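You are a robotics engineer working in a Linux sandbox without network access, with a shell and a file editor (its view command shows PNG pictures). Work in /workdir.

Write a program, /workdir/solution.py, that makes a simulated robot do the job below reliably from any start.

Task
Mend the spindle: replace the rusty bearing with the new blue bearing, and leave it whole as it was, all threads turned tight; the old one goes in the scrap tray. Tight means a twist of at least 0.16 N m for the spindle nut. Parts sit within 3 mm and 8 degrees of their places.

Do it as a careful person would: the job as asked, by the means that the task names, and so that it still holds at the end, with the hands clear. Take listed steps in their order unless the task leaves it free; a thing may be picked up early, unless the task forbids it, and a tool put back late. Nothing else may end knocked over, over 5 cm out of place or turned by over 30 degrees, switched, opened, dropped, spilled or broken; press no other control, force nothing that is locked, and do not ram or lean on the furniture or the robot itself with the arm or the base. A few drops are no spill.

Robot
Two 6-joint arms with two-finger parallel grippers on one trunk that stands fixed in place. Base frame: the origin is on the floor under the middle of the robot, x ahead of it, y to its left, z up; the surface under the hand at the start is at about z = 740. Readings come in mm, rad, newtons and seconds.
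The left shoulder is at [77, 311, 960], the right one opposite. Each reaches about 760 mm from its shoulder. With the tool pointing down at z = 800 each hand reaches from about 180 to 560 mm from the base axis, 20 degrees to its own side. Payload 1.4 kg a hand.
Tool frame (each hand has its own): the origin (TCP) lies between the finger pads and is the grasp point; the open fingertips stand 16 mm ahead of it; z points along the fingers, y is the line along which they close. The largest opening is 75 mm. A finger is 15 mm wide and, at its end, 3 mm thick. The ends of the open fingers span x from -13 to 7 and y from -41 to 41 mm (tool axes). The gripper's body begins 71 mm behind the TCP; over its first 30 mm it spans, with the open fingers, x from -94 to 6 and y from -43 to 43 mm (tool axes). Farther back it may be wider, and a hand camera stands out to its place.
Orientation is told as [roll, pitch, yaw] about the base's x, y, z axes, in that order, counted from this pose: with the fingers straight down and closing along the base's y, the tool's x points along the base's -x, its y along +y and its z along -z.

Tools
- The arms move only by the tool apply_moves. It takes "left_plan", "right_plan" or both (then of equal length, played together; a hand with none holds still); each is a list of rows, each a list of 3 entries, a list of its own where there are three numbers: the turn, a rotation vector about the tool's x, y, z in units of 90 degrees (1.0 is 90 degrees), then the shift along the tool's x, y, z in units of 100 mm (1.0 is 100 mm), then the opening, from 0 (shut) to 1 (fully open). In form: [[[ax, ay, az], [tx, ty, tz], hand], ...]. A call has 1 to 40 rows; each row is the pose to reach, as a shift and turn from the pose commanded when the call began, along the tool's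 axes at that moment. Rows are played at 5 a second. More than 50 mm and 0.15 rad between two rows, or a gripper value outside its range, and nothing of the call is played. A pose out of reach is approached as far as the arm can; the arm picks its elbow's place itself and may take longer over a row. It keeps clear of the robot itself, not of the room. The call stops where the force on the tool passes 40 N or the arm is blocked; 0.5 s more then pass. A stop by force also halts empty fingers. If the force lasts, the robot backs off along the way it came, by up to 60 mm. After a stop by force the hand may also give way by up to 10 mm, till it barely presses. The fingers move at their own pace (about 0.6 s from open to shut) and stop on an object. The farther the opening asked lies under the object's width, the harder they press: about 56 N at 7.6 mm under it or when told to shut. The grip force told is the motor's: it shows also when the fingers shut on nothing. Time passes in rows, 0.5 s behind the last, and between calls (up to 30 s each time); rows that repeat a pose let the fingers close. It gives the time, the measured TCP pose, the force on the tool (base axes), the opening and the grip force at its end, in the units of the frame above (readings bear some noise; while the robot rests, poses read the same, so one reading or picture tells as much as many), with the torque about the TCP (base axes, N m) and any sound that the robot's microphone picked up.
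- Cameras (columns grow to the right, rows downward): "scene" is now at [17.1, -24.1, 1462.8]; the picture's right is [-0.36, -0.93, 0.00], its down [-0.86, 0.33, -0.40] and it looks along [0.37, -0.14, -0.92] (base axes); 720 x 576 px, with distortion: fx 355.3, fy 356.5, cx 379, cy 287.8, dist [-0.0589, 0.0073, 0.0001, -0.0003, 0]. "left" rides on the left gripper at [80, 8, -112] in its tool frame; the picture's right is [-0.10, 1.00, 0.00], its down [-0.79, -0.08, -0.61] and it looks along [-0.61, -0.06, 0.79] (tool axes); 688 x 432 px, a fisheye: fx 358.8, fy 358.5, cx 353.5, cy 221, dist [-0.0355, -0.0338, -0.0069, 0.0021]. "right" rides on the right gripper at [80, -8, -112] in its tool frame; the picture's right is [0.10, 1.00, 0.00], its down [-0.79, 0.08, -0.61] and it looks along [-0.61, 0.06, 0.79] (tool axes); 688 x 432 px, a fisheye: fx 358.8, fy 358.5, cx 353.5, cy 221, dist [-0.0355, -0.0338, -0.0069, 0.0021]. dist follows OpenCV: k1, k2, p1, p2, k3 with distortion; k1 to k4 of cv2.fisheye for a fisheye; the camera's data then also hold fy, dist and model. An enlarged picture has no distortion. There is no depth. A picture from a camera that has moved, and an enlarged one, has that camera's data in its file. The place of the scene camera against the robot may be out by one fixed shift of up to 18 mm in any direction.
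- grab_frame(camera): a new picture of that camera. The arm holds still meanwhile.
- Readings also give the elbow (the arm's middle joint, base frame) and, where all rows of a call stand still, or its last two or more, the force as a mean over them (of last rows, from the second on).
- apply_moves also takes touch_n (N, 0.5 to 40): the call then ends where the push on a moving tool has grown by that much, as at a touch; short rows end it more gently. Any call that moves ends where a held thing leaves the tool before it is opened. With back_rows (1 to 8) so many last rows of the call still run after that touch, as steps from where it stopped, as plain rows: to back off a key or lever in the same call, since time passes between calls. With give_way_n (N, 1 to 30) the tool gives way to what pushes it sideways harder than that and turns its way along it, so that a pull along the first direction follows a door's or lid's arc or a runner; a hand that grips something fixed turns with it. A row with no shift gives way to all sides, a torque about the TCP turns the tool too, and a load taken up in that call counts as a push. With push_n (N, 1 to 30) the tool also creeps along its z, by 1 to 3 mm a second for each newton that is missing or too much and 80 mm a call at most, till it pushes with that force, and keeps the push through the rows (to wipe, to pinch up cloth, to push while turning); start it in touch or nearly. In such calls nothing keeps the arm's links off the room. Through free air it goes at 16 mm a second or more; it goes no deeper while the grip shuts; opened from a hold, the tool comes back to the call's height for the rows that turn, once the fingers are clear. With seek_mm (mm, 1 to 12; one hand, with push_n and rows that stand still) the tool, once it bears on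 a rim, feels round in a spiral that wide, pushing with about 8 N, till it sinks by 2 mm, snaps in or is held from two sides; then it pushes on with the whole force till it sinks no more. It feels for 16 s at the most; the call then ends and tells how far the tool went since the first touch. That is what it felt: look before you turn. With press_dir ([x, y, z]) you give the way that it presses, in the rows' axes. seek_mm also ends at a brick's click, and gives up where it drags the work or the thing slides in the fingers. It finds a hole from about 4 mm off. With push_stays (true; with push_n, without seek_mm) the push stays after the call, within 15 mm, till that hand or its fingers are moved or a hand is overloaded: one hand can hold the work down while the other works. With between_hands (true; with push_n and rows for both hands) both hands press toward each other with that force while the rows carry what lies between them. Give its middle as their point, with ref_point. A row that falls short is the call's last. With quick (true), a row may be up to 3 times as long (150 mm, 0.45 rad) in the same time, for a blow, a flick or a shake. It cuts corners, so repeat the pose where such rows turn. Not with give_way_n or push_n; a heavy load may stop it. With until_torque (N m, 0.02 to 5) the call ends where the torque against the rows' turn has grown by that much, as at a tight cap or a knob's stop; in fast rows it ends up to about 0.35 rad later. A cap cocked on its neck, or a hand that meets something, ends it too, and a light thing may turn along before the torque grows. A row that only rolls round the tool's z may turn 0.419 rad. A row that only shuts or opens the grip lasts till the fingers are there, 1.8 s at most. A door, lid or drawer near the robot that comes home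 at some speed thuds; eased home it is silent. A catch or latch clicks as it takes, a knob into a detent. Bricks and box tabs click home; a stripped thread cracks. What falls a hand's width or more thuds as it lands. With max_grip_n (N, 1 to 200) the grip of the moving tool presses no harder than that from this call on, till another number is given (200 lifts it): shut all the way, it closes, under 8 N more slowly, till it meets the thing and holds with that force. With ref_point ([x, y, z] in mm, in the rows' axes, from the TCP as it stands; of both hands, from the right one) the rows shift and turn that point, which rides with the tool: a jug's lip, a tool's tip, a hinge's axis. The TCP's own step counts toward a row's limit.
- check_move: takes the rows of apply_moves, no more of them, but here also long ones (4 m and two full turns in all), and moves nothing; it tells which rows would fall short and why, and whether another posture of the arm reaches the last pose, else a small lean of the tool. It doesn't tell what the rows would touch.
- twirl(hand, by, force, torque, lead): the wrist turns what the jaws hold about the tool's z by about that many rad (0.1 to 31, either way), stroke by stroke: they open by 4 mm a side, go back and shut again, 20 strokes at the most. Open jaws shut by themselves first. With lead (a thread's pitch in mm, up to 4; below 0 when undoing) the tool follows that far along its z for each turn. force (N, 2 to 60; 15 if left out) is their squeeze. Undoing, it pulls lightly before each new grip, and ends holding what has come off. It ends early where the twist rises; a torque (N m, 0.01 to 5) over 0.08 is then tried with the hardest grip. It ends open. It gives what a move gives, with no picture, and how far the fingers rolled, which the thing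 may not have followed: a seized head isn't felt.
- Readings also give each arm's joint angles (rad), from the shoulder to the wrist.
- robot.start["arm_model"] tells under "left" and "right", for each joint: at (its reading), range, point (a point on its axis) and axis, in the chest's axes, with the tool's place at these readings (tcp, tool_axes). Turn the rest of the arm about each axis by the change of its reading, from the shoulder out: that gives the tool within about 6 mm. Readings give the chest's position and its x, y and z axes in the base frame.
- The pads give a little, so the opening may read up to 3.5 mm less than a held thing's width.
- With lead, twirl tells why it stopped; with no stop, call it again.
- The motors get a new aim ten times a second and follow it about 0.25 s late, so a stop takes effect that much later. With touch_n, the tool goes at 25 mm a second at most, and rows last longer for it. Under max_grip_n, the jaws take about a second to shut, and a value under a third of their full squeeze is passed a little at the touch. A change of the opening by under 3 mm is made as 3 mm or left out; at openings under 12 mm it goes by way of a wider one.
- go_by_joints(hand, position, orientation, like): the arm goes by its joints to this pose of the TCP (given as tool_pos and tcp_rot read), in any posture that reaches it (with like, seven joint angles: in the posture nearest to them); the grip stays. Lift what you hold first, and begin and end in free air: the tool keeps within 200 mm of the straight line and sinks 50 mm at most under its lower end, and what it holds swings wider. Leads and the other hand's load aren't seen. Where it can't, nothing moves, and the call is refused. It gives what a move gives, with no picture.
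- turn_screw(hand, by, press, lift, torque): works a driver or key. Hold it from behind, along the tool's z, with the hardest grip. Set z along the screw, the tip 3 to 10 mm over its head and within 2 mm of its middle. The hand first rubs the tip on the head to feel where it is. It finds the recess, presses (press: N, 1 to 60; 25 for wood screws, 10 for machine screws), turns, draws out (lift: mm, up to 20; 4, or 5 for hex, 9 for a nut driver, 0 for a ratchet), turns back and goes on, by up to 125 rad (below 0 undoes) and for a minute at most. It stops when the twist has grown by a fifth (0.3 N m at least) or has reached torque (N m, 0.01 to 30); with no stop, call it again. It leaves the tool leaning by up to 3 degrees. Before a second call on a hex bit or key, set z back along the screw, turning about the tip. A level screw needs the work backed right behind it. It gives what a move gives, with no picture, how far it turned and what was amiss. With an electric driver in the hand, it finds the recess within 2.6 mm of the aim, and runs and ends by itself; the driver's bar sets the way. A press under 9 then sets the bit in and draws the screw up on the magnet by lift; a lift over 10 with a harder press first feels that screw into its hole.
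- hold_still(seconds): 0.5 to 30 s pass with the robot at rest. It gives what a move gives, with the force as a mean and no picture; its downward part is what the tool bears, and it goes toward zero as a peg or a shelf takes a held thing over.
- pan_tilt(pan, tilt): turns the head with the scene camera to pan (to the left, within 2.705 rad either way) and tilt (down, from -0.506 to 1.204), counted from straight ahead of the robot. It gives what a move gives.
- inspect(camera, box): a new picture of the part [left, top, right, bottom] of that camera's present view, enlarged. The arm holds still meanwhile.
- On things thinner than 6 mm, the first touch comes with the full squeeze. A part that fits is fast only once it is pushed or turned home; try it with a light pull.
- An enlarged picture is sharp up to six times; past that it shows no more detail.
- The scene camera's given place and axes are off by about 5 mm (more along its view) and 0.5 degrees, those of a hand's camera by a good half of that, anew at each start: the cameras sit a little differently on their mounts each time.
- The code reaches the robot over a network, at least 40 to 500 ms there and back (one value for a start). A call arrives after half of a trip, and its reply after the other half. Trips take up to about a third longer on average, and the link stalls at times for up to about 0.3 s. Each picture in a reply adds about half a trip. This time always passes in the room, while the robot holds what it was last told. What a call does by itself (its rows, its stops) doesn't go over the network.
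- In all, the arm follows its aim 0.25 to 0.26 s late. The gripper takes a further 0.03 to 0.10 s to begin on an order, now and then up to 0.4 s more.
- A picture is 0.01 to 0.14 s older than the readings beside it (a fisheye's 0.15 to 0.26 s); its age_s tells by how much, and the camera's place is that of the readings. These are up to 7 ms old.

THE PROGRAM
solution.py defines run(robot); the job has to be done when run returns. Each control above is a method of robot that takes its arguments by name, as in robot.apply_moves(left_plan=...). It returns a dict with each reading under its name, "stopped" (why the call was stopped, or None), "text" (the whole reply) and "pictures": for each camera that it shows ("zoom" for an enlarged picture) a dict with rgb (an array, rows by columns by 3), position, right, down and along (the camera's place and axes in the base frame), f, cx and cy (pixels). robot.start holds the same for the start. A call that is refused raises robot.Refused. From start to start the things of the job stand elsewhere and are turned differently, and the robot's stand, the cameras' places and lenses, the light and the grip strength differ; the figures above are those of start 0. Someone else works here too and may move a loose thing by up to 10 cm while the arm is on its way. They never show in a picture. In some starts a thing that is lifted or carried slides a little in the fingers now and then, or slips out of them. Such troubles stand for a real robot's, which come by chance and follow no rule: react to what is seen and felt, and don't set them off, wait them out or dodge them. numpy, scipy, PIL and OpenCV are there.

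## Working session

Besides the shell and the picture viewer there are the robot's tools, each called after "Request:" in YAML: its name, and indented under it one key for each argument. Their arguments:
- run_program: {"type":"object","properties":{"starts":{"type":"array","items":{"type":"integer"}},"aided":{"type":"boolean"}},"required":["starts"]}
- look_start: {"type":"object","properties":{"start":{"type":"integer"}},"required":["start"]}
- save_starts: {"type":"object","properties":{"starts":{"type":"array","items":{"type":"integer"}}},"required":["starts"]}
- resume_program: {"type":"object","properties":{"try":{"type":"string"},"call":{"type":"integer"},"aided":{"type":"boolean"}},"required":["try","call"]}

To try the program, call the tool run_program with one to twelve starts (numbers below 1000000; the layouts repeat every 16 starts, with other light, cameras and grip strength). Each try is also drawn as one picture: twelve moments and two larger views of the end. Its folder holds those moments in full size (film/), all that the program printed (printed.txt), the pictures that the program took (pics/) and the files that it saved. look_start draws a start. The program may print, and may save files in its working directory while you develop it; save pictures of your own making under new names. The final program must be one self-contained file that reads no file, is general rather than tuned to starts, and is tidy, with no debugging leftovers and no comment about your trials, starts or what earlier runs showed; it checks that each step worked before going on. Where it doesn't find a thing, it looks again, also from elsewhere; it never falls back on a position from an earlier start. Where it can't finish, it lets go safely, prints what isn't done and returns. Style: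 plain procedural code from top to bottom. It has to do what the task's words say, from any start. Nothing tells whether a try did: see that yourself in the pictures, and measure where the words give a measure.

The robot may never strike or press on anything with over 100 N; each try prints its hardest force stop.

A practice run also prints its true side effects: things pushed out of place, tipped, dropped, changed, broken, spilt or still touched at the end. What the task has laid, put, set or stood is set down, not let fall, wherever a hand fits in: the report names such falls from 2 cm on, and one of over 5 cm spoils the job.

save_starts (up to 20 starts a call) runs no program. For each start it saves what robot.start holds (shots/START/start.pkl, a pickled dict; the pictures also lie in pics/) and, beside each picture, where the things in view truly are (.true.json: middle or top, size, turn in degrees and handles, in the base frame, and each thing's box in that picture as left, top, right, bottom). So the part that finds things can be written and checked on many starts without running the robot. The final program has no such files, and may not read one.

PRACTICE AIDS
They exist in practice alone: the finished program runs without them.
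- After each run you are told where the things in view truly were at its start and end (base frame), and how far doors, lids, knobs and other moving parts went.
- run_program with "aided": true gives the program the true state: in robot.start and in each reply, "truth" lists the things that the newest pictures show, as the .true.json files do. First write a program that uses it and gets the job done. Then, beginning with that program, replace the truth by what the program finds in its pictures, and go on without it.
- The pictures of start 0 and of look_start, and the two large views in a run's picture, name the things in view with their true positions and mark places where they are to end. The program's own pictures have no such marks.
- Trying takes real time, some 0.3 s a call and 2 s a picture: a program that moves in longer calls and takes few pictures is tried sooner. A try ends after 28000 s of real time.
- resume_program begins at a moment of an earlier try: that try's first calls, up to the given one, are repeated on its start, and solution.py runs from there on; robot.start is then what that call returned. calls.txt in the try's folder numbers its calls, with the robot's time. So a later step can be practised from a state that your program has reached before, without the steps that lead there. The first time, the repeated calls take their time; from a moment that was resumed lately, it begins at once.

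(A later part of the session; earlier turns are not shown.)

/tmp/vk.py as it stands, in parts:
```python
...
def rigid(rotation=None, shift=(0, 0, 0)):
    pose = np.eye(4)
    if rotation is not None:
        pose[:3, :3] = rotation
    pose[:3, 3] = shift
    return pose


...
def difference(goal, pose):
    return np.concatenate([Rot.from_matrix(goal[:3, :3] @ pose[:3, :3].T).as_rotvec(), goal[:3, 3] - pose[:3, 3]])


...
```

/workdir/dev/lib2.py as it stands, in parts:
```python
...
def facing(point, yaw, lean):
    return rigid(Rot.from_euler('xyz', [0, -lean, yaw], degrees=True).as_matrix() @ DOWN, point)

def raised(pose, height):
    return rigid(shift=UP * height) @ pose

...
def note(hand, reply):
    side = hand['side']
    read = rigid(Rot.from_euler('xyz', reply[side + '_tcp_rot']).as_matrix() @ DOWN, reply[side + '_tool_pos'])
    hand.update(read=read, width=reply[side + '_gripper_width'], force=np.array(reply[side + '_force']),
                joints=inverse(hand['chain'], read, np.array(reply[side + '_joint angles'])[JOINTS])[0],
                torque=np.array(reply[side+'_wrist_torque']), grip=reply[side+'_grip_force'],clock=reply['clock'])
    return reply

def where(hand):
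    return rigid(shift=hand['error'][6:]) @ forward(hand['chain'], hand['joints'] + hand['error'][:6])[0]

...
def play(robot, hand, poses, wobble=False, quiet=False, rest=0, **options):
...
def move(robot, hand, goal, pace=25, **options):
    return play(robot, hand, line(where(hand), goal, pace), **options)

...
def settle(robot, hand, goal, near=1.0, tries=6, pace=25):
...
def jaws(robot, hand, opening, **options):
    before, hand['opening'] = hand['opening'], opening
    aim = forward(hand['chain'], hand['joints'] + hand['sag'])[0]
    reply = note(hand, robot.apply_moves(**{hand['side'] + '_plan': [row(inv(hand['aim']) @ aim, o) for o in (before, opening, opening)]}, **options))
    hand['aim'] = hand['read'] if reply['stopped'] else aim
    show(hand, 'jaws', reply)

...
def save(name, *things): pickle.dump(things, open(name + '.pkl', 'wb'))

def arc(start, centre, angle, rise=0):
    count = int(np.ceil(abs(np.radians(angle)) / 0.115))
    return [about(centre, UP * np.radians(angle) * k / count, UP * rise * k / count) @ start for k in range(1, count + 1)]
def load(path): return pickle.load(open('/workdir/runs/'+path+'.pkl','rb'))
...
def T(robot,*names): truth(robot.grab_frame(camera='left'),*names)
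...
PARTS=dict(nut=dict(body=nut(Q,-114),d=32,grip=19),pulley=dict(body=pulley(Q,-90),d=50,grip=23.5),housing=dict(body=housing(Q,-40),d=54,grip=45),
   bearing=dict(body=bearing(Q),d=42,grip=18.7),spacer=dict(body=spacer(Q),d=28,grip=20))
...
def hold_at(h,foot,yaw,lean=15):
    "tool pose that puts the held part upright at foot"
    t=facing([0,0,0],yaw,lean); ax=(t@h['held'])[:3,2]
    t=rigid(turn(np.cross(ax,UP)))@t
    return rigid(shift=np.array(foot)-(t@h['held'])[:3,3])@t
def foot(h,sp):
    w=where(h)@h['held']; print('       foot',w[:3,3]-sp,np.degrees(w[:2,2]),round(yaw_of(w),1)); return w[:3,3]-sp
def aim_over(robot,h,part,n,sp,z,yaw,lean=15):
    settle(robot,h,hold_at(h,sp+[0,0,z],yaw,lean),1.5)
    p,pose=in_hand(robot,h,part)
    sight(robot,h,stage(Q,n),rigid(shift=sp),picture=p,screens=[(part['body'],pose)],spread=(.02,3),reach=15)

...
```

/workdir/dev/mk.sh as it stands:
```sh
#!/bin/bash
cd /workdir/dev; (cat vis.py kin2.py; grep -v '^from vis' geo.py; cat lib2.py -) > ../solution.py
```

```bash
cd /workdir; ls runs/015_start8 | head -30; ls runs/015_start8/*.py 2>/dev/null; sed -n '/^def run/,$p' runs/015_start8/solution.py 2>/dev/null; cut -c1-150 runs/015_start8/printed.txt | sed -n 1,70p
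```

```text
a.pkl
calls.txt
film
film.png
pics
printed.txt
solution.py
runs/015_start8/solution.py
def run(robot):
    h,sp,b=load('013_start8/a'); note(h,robot.start); h['aim']=h['read']; place=rigid(shift=sp)
    move(robot,h,facing(sp+[0,0,165],b,15))
    sight(robot,h,stage(Q,0),place,30)
    part=PARTS['bearing']
    pick(robot,h,part,(319,76))
    move(robot,h,hold_at(h,sp+[0,0,160],b))
    aim_over(robot,h,part,0,sp,135,b)
    save('a',h,sp,b)
    for d in ([0,0],[2,0],[-2,0],[0,2],[0,-3],[3.5,0],[-3.5,0]):
        print('--- offset',d)
        settle(robot,h,hold_at(h,sp+[0,0,130],b),1.0)
        settle(robot,h,hold_at(h,sp+[0,0,97],b),1.0,pace=6); foot(h,sp)
        move(robot,h,hold_at(h,sp+[*d,72],b),3); foot(h,sp)
        move(robot,h,hold_at(h,sp+[*d,30],b),5,touch_n=8); foot(h,sp)
        in_hand(robot,h,part); T(robot,'blue')
        move(robot,h,hold_at(h,sp+[0,0,135],b),6); foot(h,sp)
 515.4 move    [434.  151.3 904.1] [  0.3 -15.6 -22. ] F [-2.  1. -2.] T [-0.08 -0.03 -0.02] w 74.7 0.0 
       sight 0.77 chg [-0.26  0.15 -0.04] [0.77 0.28 0.23] left [0.07 0.03 0.01] at [  4.73   1.52 164.33] err [11. -8.  6. 27. 33. 17.] [ 7.6 -3.2 -3
 517.3 move    [437.9 150.5 927.3] [  0.1 -15.6 -21.8] F [-2.  0. -3.] T [-0.04 -0.05 -0.02] w 74.7 0.1 
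 519.2 move    [323.3  77.1 924.7] [  0.7 -15.  -41.1] F [ 4. -2.  1.] T [ 0.    0.08 -0.06] w 74.7 0.1 
 521.2 move    [322.6  76.4 797.6] [  0.3 -15.1 -40.8] F [-4.  3.  2.] T [ 0.01 -0.08 -0.01] w 74.7 0.1 
       locate 0.76 [318.04  74.76 737.98] [-0.02  0.17 -0.  ]
 526.4 settle  [316.2  75.4 762.2] [ -0.4 -14.8 -40.6] F [-2.  1. -1.] T [ 0.02 -0.05  0.01] w 74.7 0.0 [5.6, 4.1, 2.7, 2.4, 2.0]
       locate 0.85 [319.25  74.31 739.96] [-0.15  0.16  0.02]
 533.1 settle  [321.4  73.8 759.7] [  0.1 -15.5 -40.8] F [ 0.  0. -2.] T [0.04 0.03 0.06] w 74.7 0.0 [3.9, 8.6, 3.7, 1.5, 1.4, 3.8, 3.2]
 535.6 jaws    [324.2  74.8 759. ] [  0.5 -15.8 -41.1] F [-3.  2.  1.] T [-0.03  0.02  0.03] w 40.7 35.7 
 538.0 move    [321.2  76.2 927.8] [  0.3 -14.7 -41.4] F [-0.  1. -4.] T [-0.05 -0.07  0.01] w 40.7 35.8 
       in hand 0.86 [-1.42  1.19 -0.11] [0.18 0.36 0.  ]
 540.4 move    [433.  148.9 913.9] [  1.  -15.9 -22.6] F [-5.  1. -2.] T [-0.06 -0.05 -0.08] w 40.7 35.4 
 543.1 settle  [433.9 148.1 894.8] [  0.5 -15.8 -22.2] F [-3.  0. -2.] T [-0.03 -0.08  0.  ] w 40.7 34.9 [2.2, 1.9, 0.7]
       in hand 0.83 [-0.03  0.04  0.06] [ 0.04 -0.04  0.  ]
       sight 0.76 chg [-0.06  0.1  -0.08] [0.19 0.58 0.4 ] left [0.02 0.05 0.03] at [  4.07  -1.39 155.12] err [11. -8.  6. 27. 32. 16.] [ 7.9 -2.8 -2
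--- offset [0, 0]
 546.3 settle  [433.4 148.  889.4] [  0.2 -16.  -22.3] F [-2.  1. -0.] T [-0.02 -0.04 -0.01] w 40.7 35.7 [3.2, 4.6, 1.5, 0.6]
 551.8 settle  [433.9 149.5 858.4] [  0.3 -16.  -22.1] F [ 4. -2. -1.] T [ 0.03 -0.01  0.08] w 40.7 35.9 [2.8, 3.4, 2.5, 1.8, 1.4]
       foot [ 0.5   0.92 98.58] [-0.1   0.08] 18.9
 554.3 move    [433.8 146.8 827.6] [  0.2 -15.3 -22.2] F [ 1. -1.  1.] T [-0.06  0.11 -0.01] w 40.7 35.6 
       foot [ 0.19 -1.62 67.78] [ 0.57 -0.09] 18.7
 557.0 move    [433.7 146.9 801.9] [  0.2 -15.2 -22.2] F [ 4. -1. -1.] T [ 0.01  0.06 -0.07] w 40.7 35.4 stopped in row 8 (left hand): the force on th
       foot [ 0.02 -1.53 42.07] [ 0.72 -0.15] 18.7
       in hand 0.6 [-0.01 -0.05  0.04] [-0.25 -0.13 -0.  ]
       truth blue bearing [430.0, 150.0, 788.0] 22.0 0 [42.0, 42.0, 12.0] [782.0, 794.0]
       truth blue bearing [338.0, 342.0, 746.0] -58.0 0 [42.0, 42.0, 12.0] [740.0, 752.0]
 561.6 move    [433.5 152.6 889.9] [  1.4 -15.1 -22.5] F [-0.  1. -3.] T [-0.06 -0.01  0.02] w 40.7 35.2 
       foot [ -0.04   4.5  130.14] [ 0.18 -1.07] 18.8
--- offset [2, 0]
 564.3 settle  [433.3 148.4 891.6] [  0.6 -15.6 -22.2] F [ 7. -2. -0.] T [ 0.05  0.07 -0.01] w 40.7 35.8 [4.1, 4.0, 1.1]
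 568.9 settle  [433.1 148.6 855.7] [  0.6 -15.5 -22.5] F [-2. -0. -1.] T [ 0.01 -0.02  0.  ] w 40.7 35.7 [2.6, 1.2, 1.4, 0.8]
       foot [-0.39  0.19 95.94] [ 0.06 -0.18] 18.5
 571.4 move    [434.2 148.8 829.6] [  0.4 -15.5 -22.1] F [ 0. -1.  1.] T [-0.02  0.08 -0.01] w 40.7 35.9 
       foot [ 0.62  0.32 69.79] [0.21 0.05] 18.9
 573.9 move    [433.9 147.9 801.2] [  0.2 -15.5 -22.2] F [-0.  0.  1.] T [-0.04  0.02 -0.01] w 40.7 35.6 stopped in row 8 (left hand): the force on th
       foot [ 0.31 -0.63 41.45] [0.26 0.15] 18.7
       in hand 0.61 [-0.06  0.03  0.14] [0.07 0.13 0.  ]
       truth blue bearing [430.0, 150.0, 788.0] 22.0 0 [42.0, 42.0, 12.0] [782.0, 794.0]
       truth blue bearing [338.0, 342.0, 746.0] -58.0 0 [42.0, 42.0, 12.0] [740.0, 752.0]
 578.6 move    [431.8 149.2 889.7] [  0.6 -15.1 -22.4] F [ 0.  0. -4.] T [-0.08 -0.03 -0.03] w 40.7 35.4 
       foot [ -1.88   0.9  130.1 ] [ 0.57 -0.36] 18.7
--- offset [-2, 0]
 581.4 settle  [433.3 148.9 888.2] [  0.5 -15.7 -22.2] F [ 4. -1. -1.] T [ 0.03  0.   -0.01] w 40.7 35.4 [2.0, 2.3, 2.3, 1.0]
 583.4 settle  [432.8 148.9 855.7] [  0.6 -15.7 -22.2] F [ 0. -1.  2.] T [0.   0.09 0.01] w 40.7 34.8 [1.0]
       foot [-0.7   0.46 96.05] [ 0.03 -0.14] 18.8
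 585.9 move    [432.8 146.3 831. ] [  0.2 -16.2 -22.3] F [1. 0. 2.] T [ 0.02  0.09 -0.03] w 40.7 35.8 
       foot [-0.62 -2.33 71.28] [-0.24  0.4 ] 18.6
 588.7 move    [433.7 147.6 801.4] [  0.5 -16.6 -22.1] F [-0.  0.  1.] T [ 0.    0.   -0.03] w 40.7 35.7 stopped in row 9 (left hand): the force on th
       foot [ 0.43 -1.   41.7 ] [-0.7   0.35] 18.9
       in hand 0.62 [-0.08  0.07  0.12] [0.61 0.71 0.01]
       truth blue bearing [430.0, 150.0, 788.0] 22.0 0 [42.0, 42.0, 12.0] [782.0, 794.0]
       truth blue bearing [338.0, 342.0, 746.0] -58.0 0 [42.0, 42.0, 12.0] [740.0, 752.0]
 593.5 move    [431.3 149.5 888.4] [  0.5 -16.  -22.1] F [ 0. -0. -4.] T [-0.03 -0.04  0.  ] w 40.7 35.5 
       foot [ -2.23   1.05 128.83] [ 0.71 -0.22] 18.9
--- offset [0, 2]
 595.3 settle  [433.7 148.6 889.9] [  0.6 -17.1 -22.2] F [ 5. -2.  0.] T [-0.01  0.04  0.02] w 40.7 35.3 [2.5, 1.6, 0.6]
 599.0 settle  [432.5 149.2 856.1] [  0.5 -16.5 -22.3] F [-4.  1. -3.] T [-0.03 -0.06 -0.01] w 40.7 35.7 [2.2, 2.2, 1.1]
       foot [-0.87  0.65 96.49] [ 0.22 -0.07] 18.7
 601.5 move    [433.7 148.8 829.8] [  0.3 -16.9 -22.3] F [ 1. -1.  2.] T [0.05 0.06 0.03] w 40.7 36.0 
       foot [ 0.43  0.19 70.15] [-0.13  0.27] 18.6
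 604.3 move    [433.6 147.8 801.4] [  0.2 -17.2 -22.3] F [-0. -0.  0.] T [0.02 0.04 0.04] w 40.7 36.1 stopped in row 9 (left hand): the force on the t
       foot [ 0.39 -0.91 41.77] [-0.3   0.46] 18.6
       in hand 0.62 [-0.04  0.06  0.06] [0.41 0.33 0.  ]
       truth blue bearing [430.0, 150.0, 788.0] 22.0 0 [42.0, 42.0, 12.0] [782.0, 794.0]
       truth blue bearing [338.0, 342.0, 746.0] -58.0 0 [42.0, 42.0, 12.0] [740.0, 752.0]
 609.0 move    [431.1 149.4 889. ] [  0.4 -16.5 -22.3] F [ 0.  0. -2.] T [-0.08 -0.02 -0.05] w 40.7 35.6 
       foot [ -2.33   0.94 129.48] [ 0.69 -0.3 ] 18.6
--- offset [0, -3]
 611.7 settle  [432.8 149.2 888.8] [  0.7 -17.3 -22.2] F [-1. -0. -1.] T [-0.07 -0.02  0.07] w 40.7 34.9 [2.4, 2.0, 1.9, 0.9]
```

```bash
cd /workdir; for r in runs/01[0-4]_start8; do echo == $r; sed -n '/^def run/,$p' $r/solution.py; done | head -150; cut -c1-150 runs/012_start8/printed.txt | sed -n 1,70p
```

```text
== runs/010_start8
def run(robot):
    h=new_hand(robot,'left')
    c=[t for t in robot.start['truth'] if t['name']=='spindle housing'][0]['centre']
    sp=np.array([c[0],c[1],740.])
    b=np.degrees(np.arctan2(sp[1]-300,sp[0]-60))
    move(robot,h,facing(sp+[0,0,220],b,12))
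    ch=h['chain']
    q0=inverse(ch,h['aim'],h['joints'][JOINTS])[0]
    L=[]
    def go(d,n=1):
        aim=forward(ch,q0+d)[0]
        r=note(h,robot.apply_moves(left_plan=[row(inv(h['aim'])@aim,1.0)]*n))
        h['aim']=aim
        q=inverse(ch,h['read'],h['joints'][JOINTS])[0]
        L.append((d*1000,(q-q0)*1000,(h['joints'][JOINTS]-q0)*1000,h['force'],h['torque'],h['clock']))
    for a in list(range(0,24,3))+list(range(24,-24,-3))+list(range(-24,25,3)):
        go(np.ones(6)*a/1000)
    for k in range(3): go(np.ones(6)*24/1000)
    go(np.ones(6)*-24/1000)
    for k in range(3): go(np.ones(6)*-24/1000)
    rng=np.random.default_rng(0)
    for k in range(60):
        go(rng.uniform(-1,1,6)*(FRICTION+0.006))
    save('sys',L)
== runs/011_start8
def run(robot):
    h=new_hand(robot,'left')
    c=[t for t in robot.start['truth'] if t['name']=='spindle housing'][0]['centre']
    sp=np.array([c[0],c[1],740.])
    b=np.degrees(np.arctan2(sp[1]-300,sp[0]-60))
    move(robot,h,facing(sp+[0,0,190],b,20))
    rng=np.random.default_rng(0)
    L={}
    for k in range(10):
      for G,C in ((0,1),(1,1),(3,.6),(1,.5)):
        goal=facing(sp+[-10,0,180]+rng.uniform(-12,12,3),b+rng.uniform(-5,5),20+rng.uniform(-2,2))
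        play2(robot,h,line(h['read'],goal,6),8,1)
        e=[miss(h,goal)]
        for n in range(5):
            play2(robot,h,[goal],G,C); e.append(miss(h,goal))
        L.setdefault((G,C),[]).append([(*x[0],x[1]) for x in e])
    for k,v in L.items():
        v=np.array(v); d=np.linalg.norm(v[...,:3],axis=2)
        print(k,'rms',np.sqrt((d**2).mean(0)),'best',np.minimum.accumulate(d,1).mean(0),'worst',np.minimum.accumulate(d,1).max(0),'xyz',np.sqrt((v[:,2:]**2).mean((0,1))))
== runs/012_start8
def run(robot):
    h=new_hand(robot,'left')
    c=[t for t in robot.start['truth'] if t['name']=='spindle housing'][0]['centre']
    sp=np.array([c[0],c[1],740.]); place=rigid(shift=sp)
    b=np.degrees(np.arctan2(sp[1]-300,sp[0]-60))
    full=whole(Q); most=joined(base(Q),housing(Q),pulley(Q))
    settle(robot,h,facing(sp+[-50,0,200],b,15),3)
    calibrate(robot,h)
    sight(robot,h,full,place,100)
    for yaw in (0,80,-90):
        settle(robot,h,facing(sp+[0,0,160],b+yaw,11),2)
        sight(robot,h,full,place,20)
    jaws(robot,h,0.75)
    z=133.5
    for k in range(16):
        g=facing(sp+[0,0,z],b-90,11)
        settle(robot,h,g,1.0)
        jaws(robot,h,0,max_grip_n=40)
        if abs(h['width']-30.3)>1.5: 
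            jaws(robot,h,0.75); z+=1; continue
        path=arc(g,sp,180,0.75)
        play(robot,h,path)
        z0=where(h)[2,3]
        move(robot,h,raised(path[-1],8),4)
        if where(h)[2,3]-z0>4:
            print('OFF',k); break
        move(robot,h,path[-1],4)
        jaws(robot,h,0.75)
        z+=0.6
        play(robot,h,arc(raised(path[-1],3),sp,-180))
        truth(robot.grab_frame(camera='left'),'nut','pulley')
    move(robot,h,raised(where(h),30),8)
    snap(robot,h,'nutoff')
    truth(robot.grab_frame(camera='left'))
    save('a',h,sp,b)
== runs/013_start8
def run(robot):
    h,sp,b=load('012_start8/a'); note(h,robot.start); place=rigid(shift=sp)
    most=joined(base(Q),housing(Q),pulley(Q))
    stow(robot,h,(380,260),15,11,930)
    snap(robot,h,'nut1'); T(robot,'nut')
    for k,(d,yaw,lean) in enumerate([([-30,0,175],0,15),([0,0,165],70,5),([0,0,160],0,11)]):
        move(robot,h,facing([*where(h)[:2,3],920],b,15))
        settle(robot,h,facing(sp+d,b+yaw,lean),2)
        keep(h,sight(robot,h,most,place,30),f'pul{k}')
    settle(robot,h,facing(sp+[0,0,113.5],b,11))
    jaws(robot,h,0,max_grip_n=40)
    snap(robot,h,'pulgrip')
    move(robot,h,facing(sp+[0,0,170],b,11),5)
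    snap(robot,h,'pulheld'); T(robot,'pulley','housing')
    stow(robot,h,(460,280),23.5,11,930)
    snap(robot,h,'pul_b'); T(robot,'pulley')
    most=joined(base(Q),housing(Q))
    for k,(d,yaw,lean) in enumerate([([-30,0,175],0,15),([0,0,160],70,5),([0,0,150],0,15)]):
        move(robot,h,facing([*where(h)[:2,3],920],b,15))
        settle(robot,h,facing(sp+d,b+yaw,lean),2)
        keep(h,sight(robot,h,most,place,30),f'hou{k}')
    settle(robot,h,facing(sp+[0,0,85],b,15))
    jaws(robot,h,0,max_grip_n=40)
    for z in (95,110,140,185):
        move(robot,h,facing(sp+[0,0,z],b,15),5)
        if z in (110,185): snap(robot,h,f'houheld{z}')
    T(robot)
    stow(robot,h,(440,370),45,15,930)
    snap(robot,h,'hou_b'); T(robot,'housing')
    most=base(Q)
    for k,(d,yaw,lean) in enumerate([([-30,0,175],0,15),([0,0,160],70,5),([-20,0,140],0,-5),([0,0,150],0,15)]):
        move(robot,h,facing([*where(h)[:2,3],920],b,15))
        settle(robot,h,facing(sp+d,b+yaw,lean),2)
        keep(h,sight(robot,h,most,place,30),f'in{k}')
    T(robot)
    save('a',h,sp,b)
== runs/014_start8
def run(robot):
    h,sp,b=load('013_start8/a'); note(h,robot.start); place=rigid(shift=sp)
    most=base(Q)
    for name,foot,site in (('up',78,(340,340)),('spacer',54,(520,360)),('rusty',42,(400,450))):
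        move(robot,h,facing([*where(h)[:2,3],920],b,15))
        settle(robot,h,facing(sp+[0,0,150],b,15),2)
        keep(h,sight(robot,h,most,place,30),f'{name}0')
        settle(robot,h,facing(sp+[0,0,foot+19],b,15))
        snap(robot,h,name+'open')
        jaws(robot,h,0,max_grip_n=40)
        snap(robot,h,name+'grip')
        move(robot,h,facing(sp+[0,0,165],b,15),5)
        snap(robot,h,name+'held'); T(robot,'bearing')
        stow(robot,h,site,19,15,930)
        snap(robot,h,name+'_b'); T(robot,'bearing')
    for k,(d,yaw,lean) in enumerate([([-30,0,175],0,15),([0,0,160],70,5),([-20,0,140],0,-5),([-20,0,140],20,-15),([0,0,150],0,15)]):
        move(robot,h,facing([*where(h)[:2,3],920],b,15))
        settle(robot,h,facing(sp+d,b+yaw,lean),2)
        keep(h,sight(robot,h,most,place,30),f'bare{k}')
        snap(robot,h,f'barez{k}',(290,40,430,180))
    settle(robot,h,facing(sp+[-20,0,150],b,-30),2)
    snap(robot,h,'side')
    T(robot)
    move(robot,h,facing(sp+[0,0,180],b,15))
    save('a',h,sp,b)
   2.0 settle  [380.  151.7 939.6] [  0.3 -14.6 -22. ] F [-3.  2.  0.] T [-0.04  0.08 -0.02] w 75.1 0.1 [1.8]
given [  79.31    7.93 -111.16] [-28.42 -31.33  91.74]
mount 0.9 [  85.77    9.9  -117.58]
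       sight 0.79 chg [1.79 0.53 0.9 ] [ 0.54  2.62 -1.6 ] left [ 0.02 -0.01 -0.1 ] at [-48.73   3.97 197.42] err [ 1.  5.  2. 14. 28. 10.] [ 2.5 -2.7
   5.4 settle  [431.2 149.6 899.5] [ -0.3 -11.  -22. ] F [-9.  3. -2.] T [ 0.   -0.09  0.01] w 75.1 0.0 [2.7, 1.3]
       sight 0.79 chg [ 0.19  0.07 -0.23] [-0.55 -1.42 -0.2 ] left [-0.01 -0.07 -0.01] at [  1.89  -2.04 159.64] err [ 9.  5.  3. 16. 30. 14.] [ 3.6 -
   9.6 settle  [430.4 149.3 898.6] [ -0.2 -11.   58. ] F [-3.  0. -2.] T [-0.01 -0.04 -0.08] w 75.1 0.0 [1.2]
       sight 0.76 chg [-0.22  0.16 -0.28] [-0.05 -0.38  0.33] left [0.03 0.01 0.02] at [  0.84  -0.71 158.8 ] err [ 6.  4.  2. 16. 27.  9.] [ 3.6 -2.4
  16.8 settle  [429.3 149.3 898.8] [  -0.2  -11.  -112.3] F [-2.  0. -1.] T [ 0.03 -0.06  0.07] w 75.1 0.2 [1.2]
       sight 0.75 chg [ 0.12 -0.22  0.22] [0.01 0.94 0.09] left [-0.03  0.04 -0.01] at [  0.34   0.14 158.7 ] err [ 5.  4.  3. 15. 29. 10.] [ 3.2 -2.1
  19.0 jaws    [429.  150.2 899.1] [  -0.3  -10.9 -112.1] F [-2.  2. -0.] T [-0.01 -0.01  0.01] w 55.9 0.0 
  22.7 settle  [429.7 149.8 872.4] [   0.   -11.  -112.2] F [ 3. -0. -1.] T [-0.04  0.03  0.03] w 55.9 0.0 [1.8, 2.1, 2.0, 0.7]
  25.2 jaws    [429.6 150.3 872.8] [   0.   -10.9 -112.1] F [ 4. -0.  0.] T [0.   0.01 0.01] w 30.7 36.6 
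  31.6 move    [429.5 151.4 872.9] [  0.3 -11.3  67.8] F [-5.  2.  0.] T [-0.12 -0.19 -0.11] w 30.3 33.8 
  32.9 move    [428.4 150.7 874.6] [  0.3 -11.2  67.8] F [ 1. -1. -6.] T [-0.04 -0.22 -0.03] w 30.3 34.3 
  33.8 move    [429.9 150.9 873. ] [  0.1 -11.2  67.9] F [-2.  1.  2.] T [-0.03 -0.04 -0.04] w 30.3 33.6 
  35.5 jaws    [430.5 150.3 873.5] [ -0.1 -11.2  68. ] F [ 1. -1. -0.] T [ 0.08  0.01 -0.03] w 56.2 0.0 
  41.8 move    [430.5 149.9 876.5] [   0.   -11.  -112.2] F [-6.  2. -1.] T [ 0.02 -0.03  0.01] w 56.2 0.1 
       truth belt pulley [430.0, 150.0, 841.0] -90.0 0 [50.0, 50.0, 23.0] [830.0, 853.0]
       truth spindle nut [430.0, 150.0, 861.0] 83.0 0 [32.0, 32.0, 14.0] [854.0, 868.0]
  43.8 settle  [429.3 149.7 873.2] [  -0.1  -11.  -112.1] F [ 2. -1.  1.] T [-0.02  0.07  0.  ] w 56.2 0.0 [1.6, 2.0, 1.0]
  46.1 jaws    [428.9 149.7 870.5] [  -0.1  -11.1 -112.2] F [-4.  2. -0.] T [-0.07 -0.19 -0.02] w 30.3 36.6 
  52.4 move    [428.9 150.7 871.7] [  0.3 -11.2  67.7] F [-4.  2. -2.] T [-0.06  0.23 -0.07] w 30.3 36.6 
  53.7 move    [427.9 150.1 872.6] [  0.5 -11.   67.7] F [-8.  3. -8.] T [-0.05 -0.1  -0.12] w 30.3 36.3 
  54.6 move    [429.4 150.3 871.9] [  0.2 -11.   67.9] F [-5.  1. -4.] T [ 0.03 -0.07 -0.03] w 30.3 36.7 
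  56.4 jaws    [429.6 150.3 873.6] [  0.3 -10.9  67.9] F [-0.  0. -2.] T [ 0.01 -0.05 -0.05] w 56.6 0.1 
  62.8 move    [428.8 148.3 877.1] [  -0.3  -11.1 -112.2] F [-6.  3. -1.] T [ 0.   -0.07  0.06] w 56.6 0.1 
       truth belt pulley [430.0, 150.0, 841.0] -90.0 0 [50.0, 50.0, 23.0] [830.0, 853.0]
       truth spindle nut [430.0, 150.0, 862.0] -97.0 0 [32.0, 32.0, 14.0] [855.0, 869.0]
  64.9 settle  [430.7 150.8 874.7] [   0.   -11.2 -112. ] F [ 2. -1.  2.] T [0.03 0.04 0.08] w 56.6 0.1 [2.6, 1.9, 1.1]
  67.4 jaws    [429.6 151.  872.6] [  -0.2  -11.1 -112.3] F [-0. -1.  2.] T [0.06 0.04 0.05] w 30.3 36.4 
  73.7 move    [429.1 150.  873.6] [  0.4 -11.2  67.6] F [-5.  1. -1.] T [-0.09  0.03 -0.12] w 30.3 36.1 
  75.0 move    [429.  151.3 874.7] [  0.4 -11.   67.9] F [-2. -1. -7.] T [-0.02  0.   -0.1 ] w 30.3 36.7 
  76.0 move    [429.4 148.9 874.3] [  0.2 -11.   67.6] F [-0.  0. -1.] T [ 0.01  0.09 -0.02] w 30.3 36.2 
  77.6 jaws    [429.4 149.2 874.5] [  0.2 -11.   67.6] F [ 0.  0. -2.] T [ 0.03 -0.01 -0.02] w 56.2 0.1 
  84.0 move    [428.8 149.3 878.4] [  -0.3  -11.2 -112. ] F [-4.  2. -1.] T [-0.01 -0.07  0.09] w 56.2 0.0 
       truth belt pulley [430.0, 150.0, 841.0] -90.0 0 [50.0, 50.0, 23.0] [830.0, 853.0]
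       truth spindle nut [430.0, 150.0, 863.0] 84.0 0 [32.0, 32.0, 14.0] [856.0, 870.0]
  86.1 settle  [429.7 150.3 874.5] [  -0.1  -11.  -112. ] F [ 0. -1. -0.] T [0.02 0.03 0.05] w 56.2 0.0 [2.4, 2.0, 0.6]
  88.4 jaws    [429.8 151.  872.3] [  -0.2  -11.  -112.2] F [ 2. -0.  2.] T [ 0.05  0.06 -0.01] w 30.3 35.3 
  94.7 move    [429.5 150.6 873.1] [  0.3 -11.1  67.5] F [-2.  0.  0.] T [-0.16 -0.13 -0.07] w 30.3 35.6 
  96.0 move    [428.3 150.7 874.1] [  0.5 -10.9  67.7] F [-1. -0. -8.] T [-0.11 -0.19 -0.07] w 30.3 35.4 
  96.9 move    [429.4 150.  873.3] [  0.3 -11.   67.8] F [ 1.  1. -2.] T [-0.07 -0.07 -0.05] w 30.3 36.0 
  98.6 jaws    [429.  149.5 873.6] [  0.3 -11.   67.7] F [ 2. -0. -1.] T [ 0.   -0.05 -0.07] w 56.6 0.0 
 104.9 move    [430.3 148.7 879.1] [  -0.   -11.2 -112.4] F [-2.  1. -1.] T [ 0.02 -0.03  0.1 ] w 56.6 0.0 
       truth belt pulley [430.0, 150.0, 841.0] -90.0 0 [50.0, 50.0, 23.0] [830.0, 853.0]
       truth spindle nut [430.0, 150.0, 864.0] -96.0 0 [32.0, 32.0, 14.0] [857.0, 871.0]
 106.3 settle  [429.3 149.7 875.5] [  -0.   -11.1 -112.3] F [ 3. -1.  2.] T [ 0.    0.04 -0.02] w 56.6 0.0 [2.4, 0.8]
 108.6 jaws    [429.2 149.7 875.1] [  -0.1  -11.1 -112. ] F [1. 0. 2.] T [-0.01  0.05  0.01] w 30.3 36.6 
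 115.0 move    [429.4 150.6 875.6] [  0.3 -11.2  67.3] F [-9.  3. -0.] T [-0.21 -0.36 -0.09] w 30.3 35.8 
 116.3 move    [428.8 150.8 877.2] [  0.4 -11.   68.1] F [-1. -0. -7.] T [-0.14 -0.32 -0.1 ] w 30.3 36.3 
 117.2 move    [429.5 149.9 876.3] [  0.1 -11.   67.8] F [ 2. -1. -1.] T [-0.06 -0.13  0.06] w 30.3 35.8 
 118.9 jaws    [429.3 149.9 876.4] [  0.2 -10.8  67.6] F [ 1. -2. -0.] T [ 0.03 -0.01  0.06] w 56.6 0.0 
 125.2 move    [429.9 149.7 879.3] [   0.1  -10.9 -112.3] F [-1.  0.  0.] T [ 0.04 -0.05  0.06] w 56.6 0.0 
       truth belt pulley [430.0, 150.0, 841.0] -90.0 0 [50.0, 50.0, 23.0] [830.0, 853.0]
       truth spindle nut [430.0, 150.0, 865.0] 83.0 0 [32.0, 32.0, 14.0] [858.0, 872.0]
 130.9 settle  [430.2 150.  876.4] [  -0.   -10.9 -112. ] F [-1.  0. -2.] T [-0.05  0.    0.02] w 56.6 0.0 [1.8, 2.4, 1.6, 2.1, 2.6, 2.0, 0.3]
 133.3 jaws    [429.8 150.3 878.4] [   0.   -10.9 -111.9] F [ 2. -1. -1.] T [0.   0.13 0.01] w 30.3 35.9 
 139.6 move    [429.4 150.9 878.3] [ -0.1 -11.4  67.7] F [-7.  3.  0.] T [-0.01 -0.13 -0.07] w 30.3 36.1 
 140.7 move    [428.4 151.1 879.3] [  0.2 -11.2  67.8] F [-7.  3. -4.] T [-0.02 -0.09 -0.08] w 30.3 35.5 
 141.6 move    [429.7 150.  878.5] [ -0.1 -11.2  67.9] F [-3.  2.  1.] T [ 0.11 -0.07 -0.03] w 30.3 35.8 
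 144.1 jaws    [429.4 149.7 878.8] [ -0.1 -11.3  67.7] F [ 0.  0. -0.] T [0.   0.01 0.  ] w 56.2 0.1 
 150.4 move    [429.3 150.  879.8] [  -0.3  -10.9 -112. ] F [-6.  2. -2.] T [-0.03 -0.06  0.03] w 56.2 0.1 
       truth belt pulley [430.0, 150.0, 841.0] -90.0 0 [50.0, 50.0, 23.0] [830.0, 853.0]
       truth spindle nut [430.0, 150.0, 866.0] -97.0 0 [32.0, 32.0, 14.0] [859.0, 873.0]
 152.6 settle  [430.6 149.5 878.6] [   0.1  -11.  -112.2] F [1. 1. 1.] T [0.06 0.03 0.06] w 56.2 0.1 [1.8, 1.5, 1.2]
 154.9 jaws    [429.3 149.7 875.4] [  -0.   -11.1 -112.1] F [-2.  1.  1.] T [-0.02 -0.03  0.01] w 30.3 36.1 
 161.2 move    [429.1 150.8 876.5] [  0.4 -11.1  67.5] F [-4.  2. -1.] T [-0.08 -0.09 -0.13] w 30.3 36.1 
 162.5 move    [428.3 149.6 877.7] [  0.4 -10.9  67.7] F [-2. -0. -7.] T [-0.11 -0.06 -0.08] w 30.3 36.0 
 163.4 move    [429.6 150.3 877.3] [  0.2 -11.1  67.9] F [ 0. -0. -4.] T [-0.07 -0.05 -0.05] w 30.3 36.1 
```

```bash
cd /workdir/dev; ./mk.sh <<'E'
def run(robot):
    h,sp,b=load('019_start8/a'); note(h,robot.start); place=rigid(shift=sp)
    part=PARTS['nut']
    move(robot,h,hold_at(h,sp+[0,0,140],b+90,11))
    aim_over(robot,h,part,5,sp,135,b+90,11); foot(h,sp)
    settle(robot,h,hold_at(h,sp+[0,0,128],b+90,11),0.8); foot(h,sp)
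    g=hold_at(h,sp+[0,0,117],b+90,11)
    move(robot,h,g,3,wobble=True); foot(h,sp); T(robot,'nut')
    path=arc(g,sp,-180,0)
    play(robot,h,path); foot(h,sp); T(robot,'nut')
    z0=where(h)[2,3]
    move(robot,h,raised(where(h),8),4); print('rise',where(h)[2,3]-z0); T(robot,'nut')
    move(robot,h,path[-1],4);T(robot,'nut')
    z=z0-740
    for k in range(14):
        jaws(robot,h,0.75)
        play(robot,h,arc(facing(sp+[0,0,z+2],b-90,11),sp,180))
        g=facing(sp+[0,0,z],b+90,11)
        settle(robot,h,g,1.0)
        jaws(robot,h,0,max_grip_n=40)
        if k<9:
            path=arc(raised(g,-2),sp,-180,-0.8)
            play(robot,h,path)
        else:
            path=arc(g,sp,-180,-0.8)
            for i in range(0,28,2):
                play(robot,h,path[i:i+2]); print('      lag',np.degrees(difference(path[i+1],where(h))[2]).round(2), np.degrees(difference(h['aim'],h['read'])[2]).round(2))
                T(robot,'nut')
        T(robot,'nut','pulley')
        z=max(133.3,z-0.875)
        save(f'a{k}',h,sp,b,z)
E
```

```text
(no output)
```

Request:
resume_program:
  try: "runs/019_start8"
  call: 557
  aided: true

```text
start 8: the program crashed; ended at 1495 s after 181 calls; force stops 0; side effects: none; picture: runs/020_start8/film.png
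truly, at the start (base frame, mm): blue bearing middle [319.0, 76.0, 746.0], turned 3.0 degrees; spindle housing middle [430.0, 150.0, 807.0], turned -90.0 degrees; belt pulley middle [430.0, 150.0, 841.0], turned -90.0 degrees; spindle nut middle [430.0, 150.0, 861.0], turned -90.0 degrees; scrap tray top [477.0, -2.0, 744.0], turned 113.0 degrees; scrap tray middle [477.0, -2.0, 753.0], turned 113.0 degrees
truly, at the end (base frame, mm): spindle housing middle [430.0, 150.0, 807.0], turned -86.0 degrees; belt pulley middle [430.0, 150.0, 841.0], turned -88.0 degrees; spindle nut middle [430.0, 150.0, 861.0], turned -17.0 degrees; rusty bearing middle [399.0, 452.0, 746.0], turned -44.0 degrees; scrap tray top [477.0, -2.0, 744.0], turned 113.0 degrees; scrap tray middle [477.0, -2.0, 753.0], turned 113.0 degrees; spindle leaflet middle [721.0, 216.0, 873.0], turned -92.0 degrees
 1.0][ -4.   4.  17. -11.  -3.   2.]
1486.2 jaws    [429.9 149.5 875.4] [ -0.  -11.2  68.1] F [ 0. -0.  0.] T [-0.03  0.02  0.01] w 31.1 35.7 
1487.3 move    [430.  149.8 874.9] [ -0.  -10.8  57. ] F [-2.  0.  0.] T [0.06 0.07 0.4 ] w 30.3 33.3 
      lag -1.91 -2.07
       truth spindle nut [430.0, 150.0, 861.0] -17.0 0 [32.0, 32.0, 14.0] [854.0, 868.0]
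1488.7 move    [430.8 149.7 875.2] [ -0.3 -11.2  44.7] F [ 3. -1. -0.] T [0.08 0.12 0.39] w 31.1 36.3 
      lag -2.47 -2.82
       truth spindle nut [430.0, 150.0, 861.0] -17.0 0 [32.0, 32.0, 14.0] [854.0, 868.0]
1490.1 move    [431.2 149.6 875.3] [ -0.3 -11.2  29.8] F [ 5. -3.  4.] T [0.08 0.07 0.1 ] w 30.3 32.5 
      lag -0.34 -0.7
       truth spindle nut [430.0, 150.0, 861.0] -17.0 0 [32.0, 32.0, 14.0] [854.0, 868.0]
1491.5 move    [432.9 149.9 874.7] [ -0.4 -11.5  19.5] F [-4.  1.  0.] T [0.16 0.15 0.48] w 30.7 34.1 
      lag -2.89 -3.28
       truth spindle nut [430.0, 150.0, 861.0] -17.0 0 [32.0, 32.0, 14.0] [854.0, 868.0]
1493.0 move    [437.  149.2 875.5] [ -0.5 -12.6   5. ] F [ 6. -2.  3.] T [0.1  0.12 0.18] w 29.6 40.8 
      lag -1.27 -1.67
       truth spindle nut [430.0, 150.0, 861.0] -17.0 0 [32.0, 32.0, 14.0] [854.0, 868.0]
1494.7 move    [447.6 144.1 876.1] [ -0.5 -15.2  -9. ] F [-2.  2. -1.] T [-0.03 -0.02  0.  ] w 0.7 0.1 stopped in row 2 (left hand): the held thing left the tool; the commanded pose is now the 
      lag -0.08 0.0
       truth spindle nut [430.0, 150.0, 861.0] -17.0 0 [32.0, 32.0, 14.0] [854.0, 868.0]
Traceback (most recent call last):
  File "solution.py", line 554, in run
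    play(robot,h,path[i:i+2]); print('      lag',np.degrees(difference(path[i+1],where(h))[2]).round(2), np.degrees(difference(h['aim'],h['read'])[2]).round(2))
    ~~~~^^^^^^^^^^^^^^^^^^^^^
  File "solution.py", line 390, in play
    reply = note(hand, robot.apply_moves(**{hand['side'] + '_plan': rows + rows[-1:] * rest}, **options))
                       ~~~~~~~~~~~~~~~~~^^^^^^^^^^^^^^^^^^^^^^^^^^^^^^^^^^^^^^^^^^^^^^^^^^^^^^^^^^^^^^^^
Refused: row 1 steps farther than a row can; nothing moved
```

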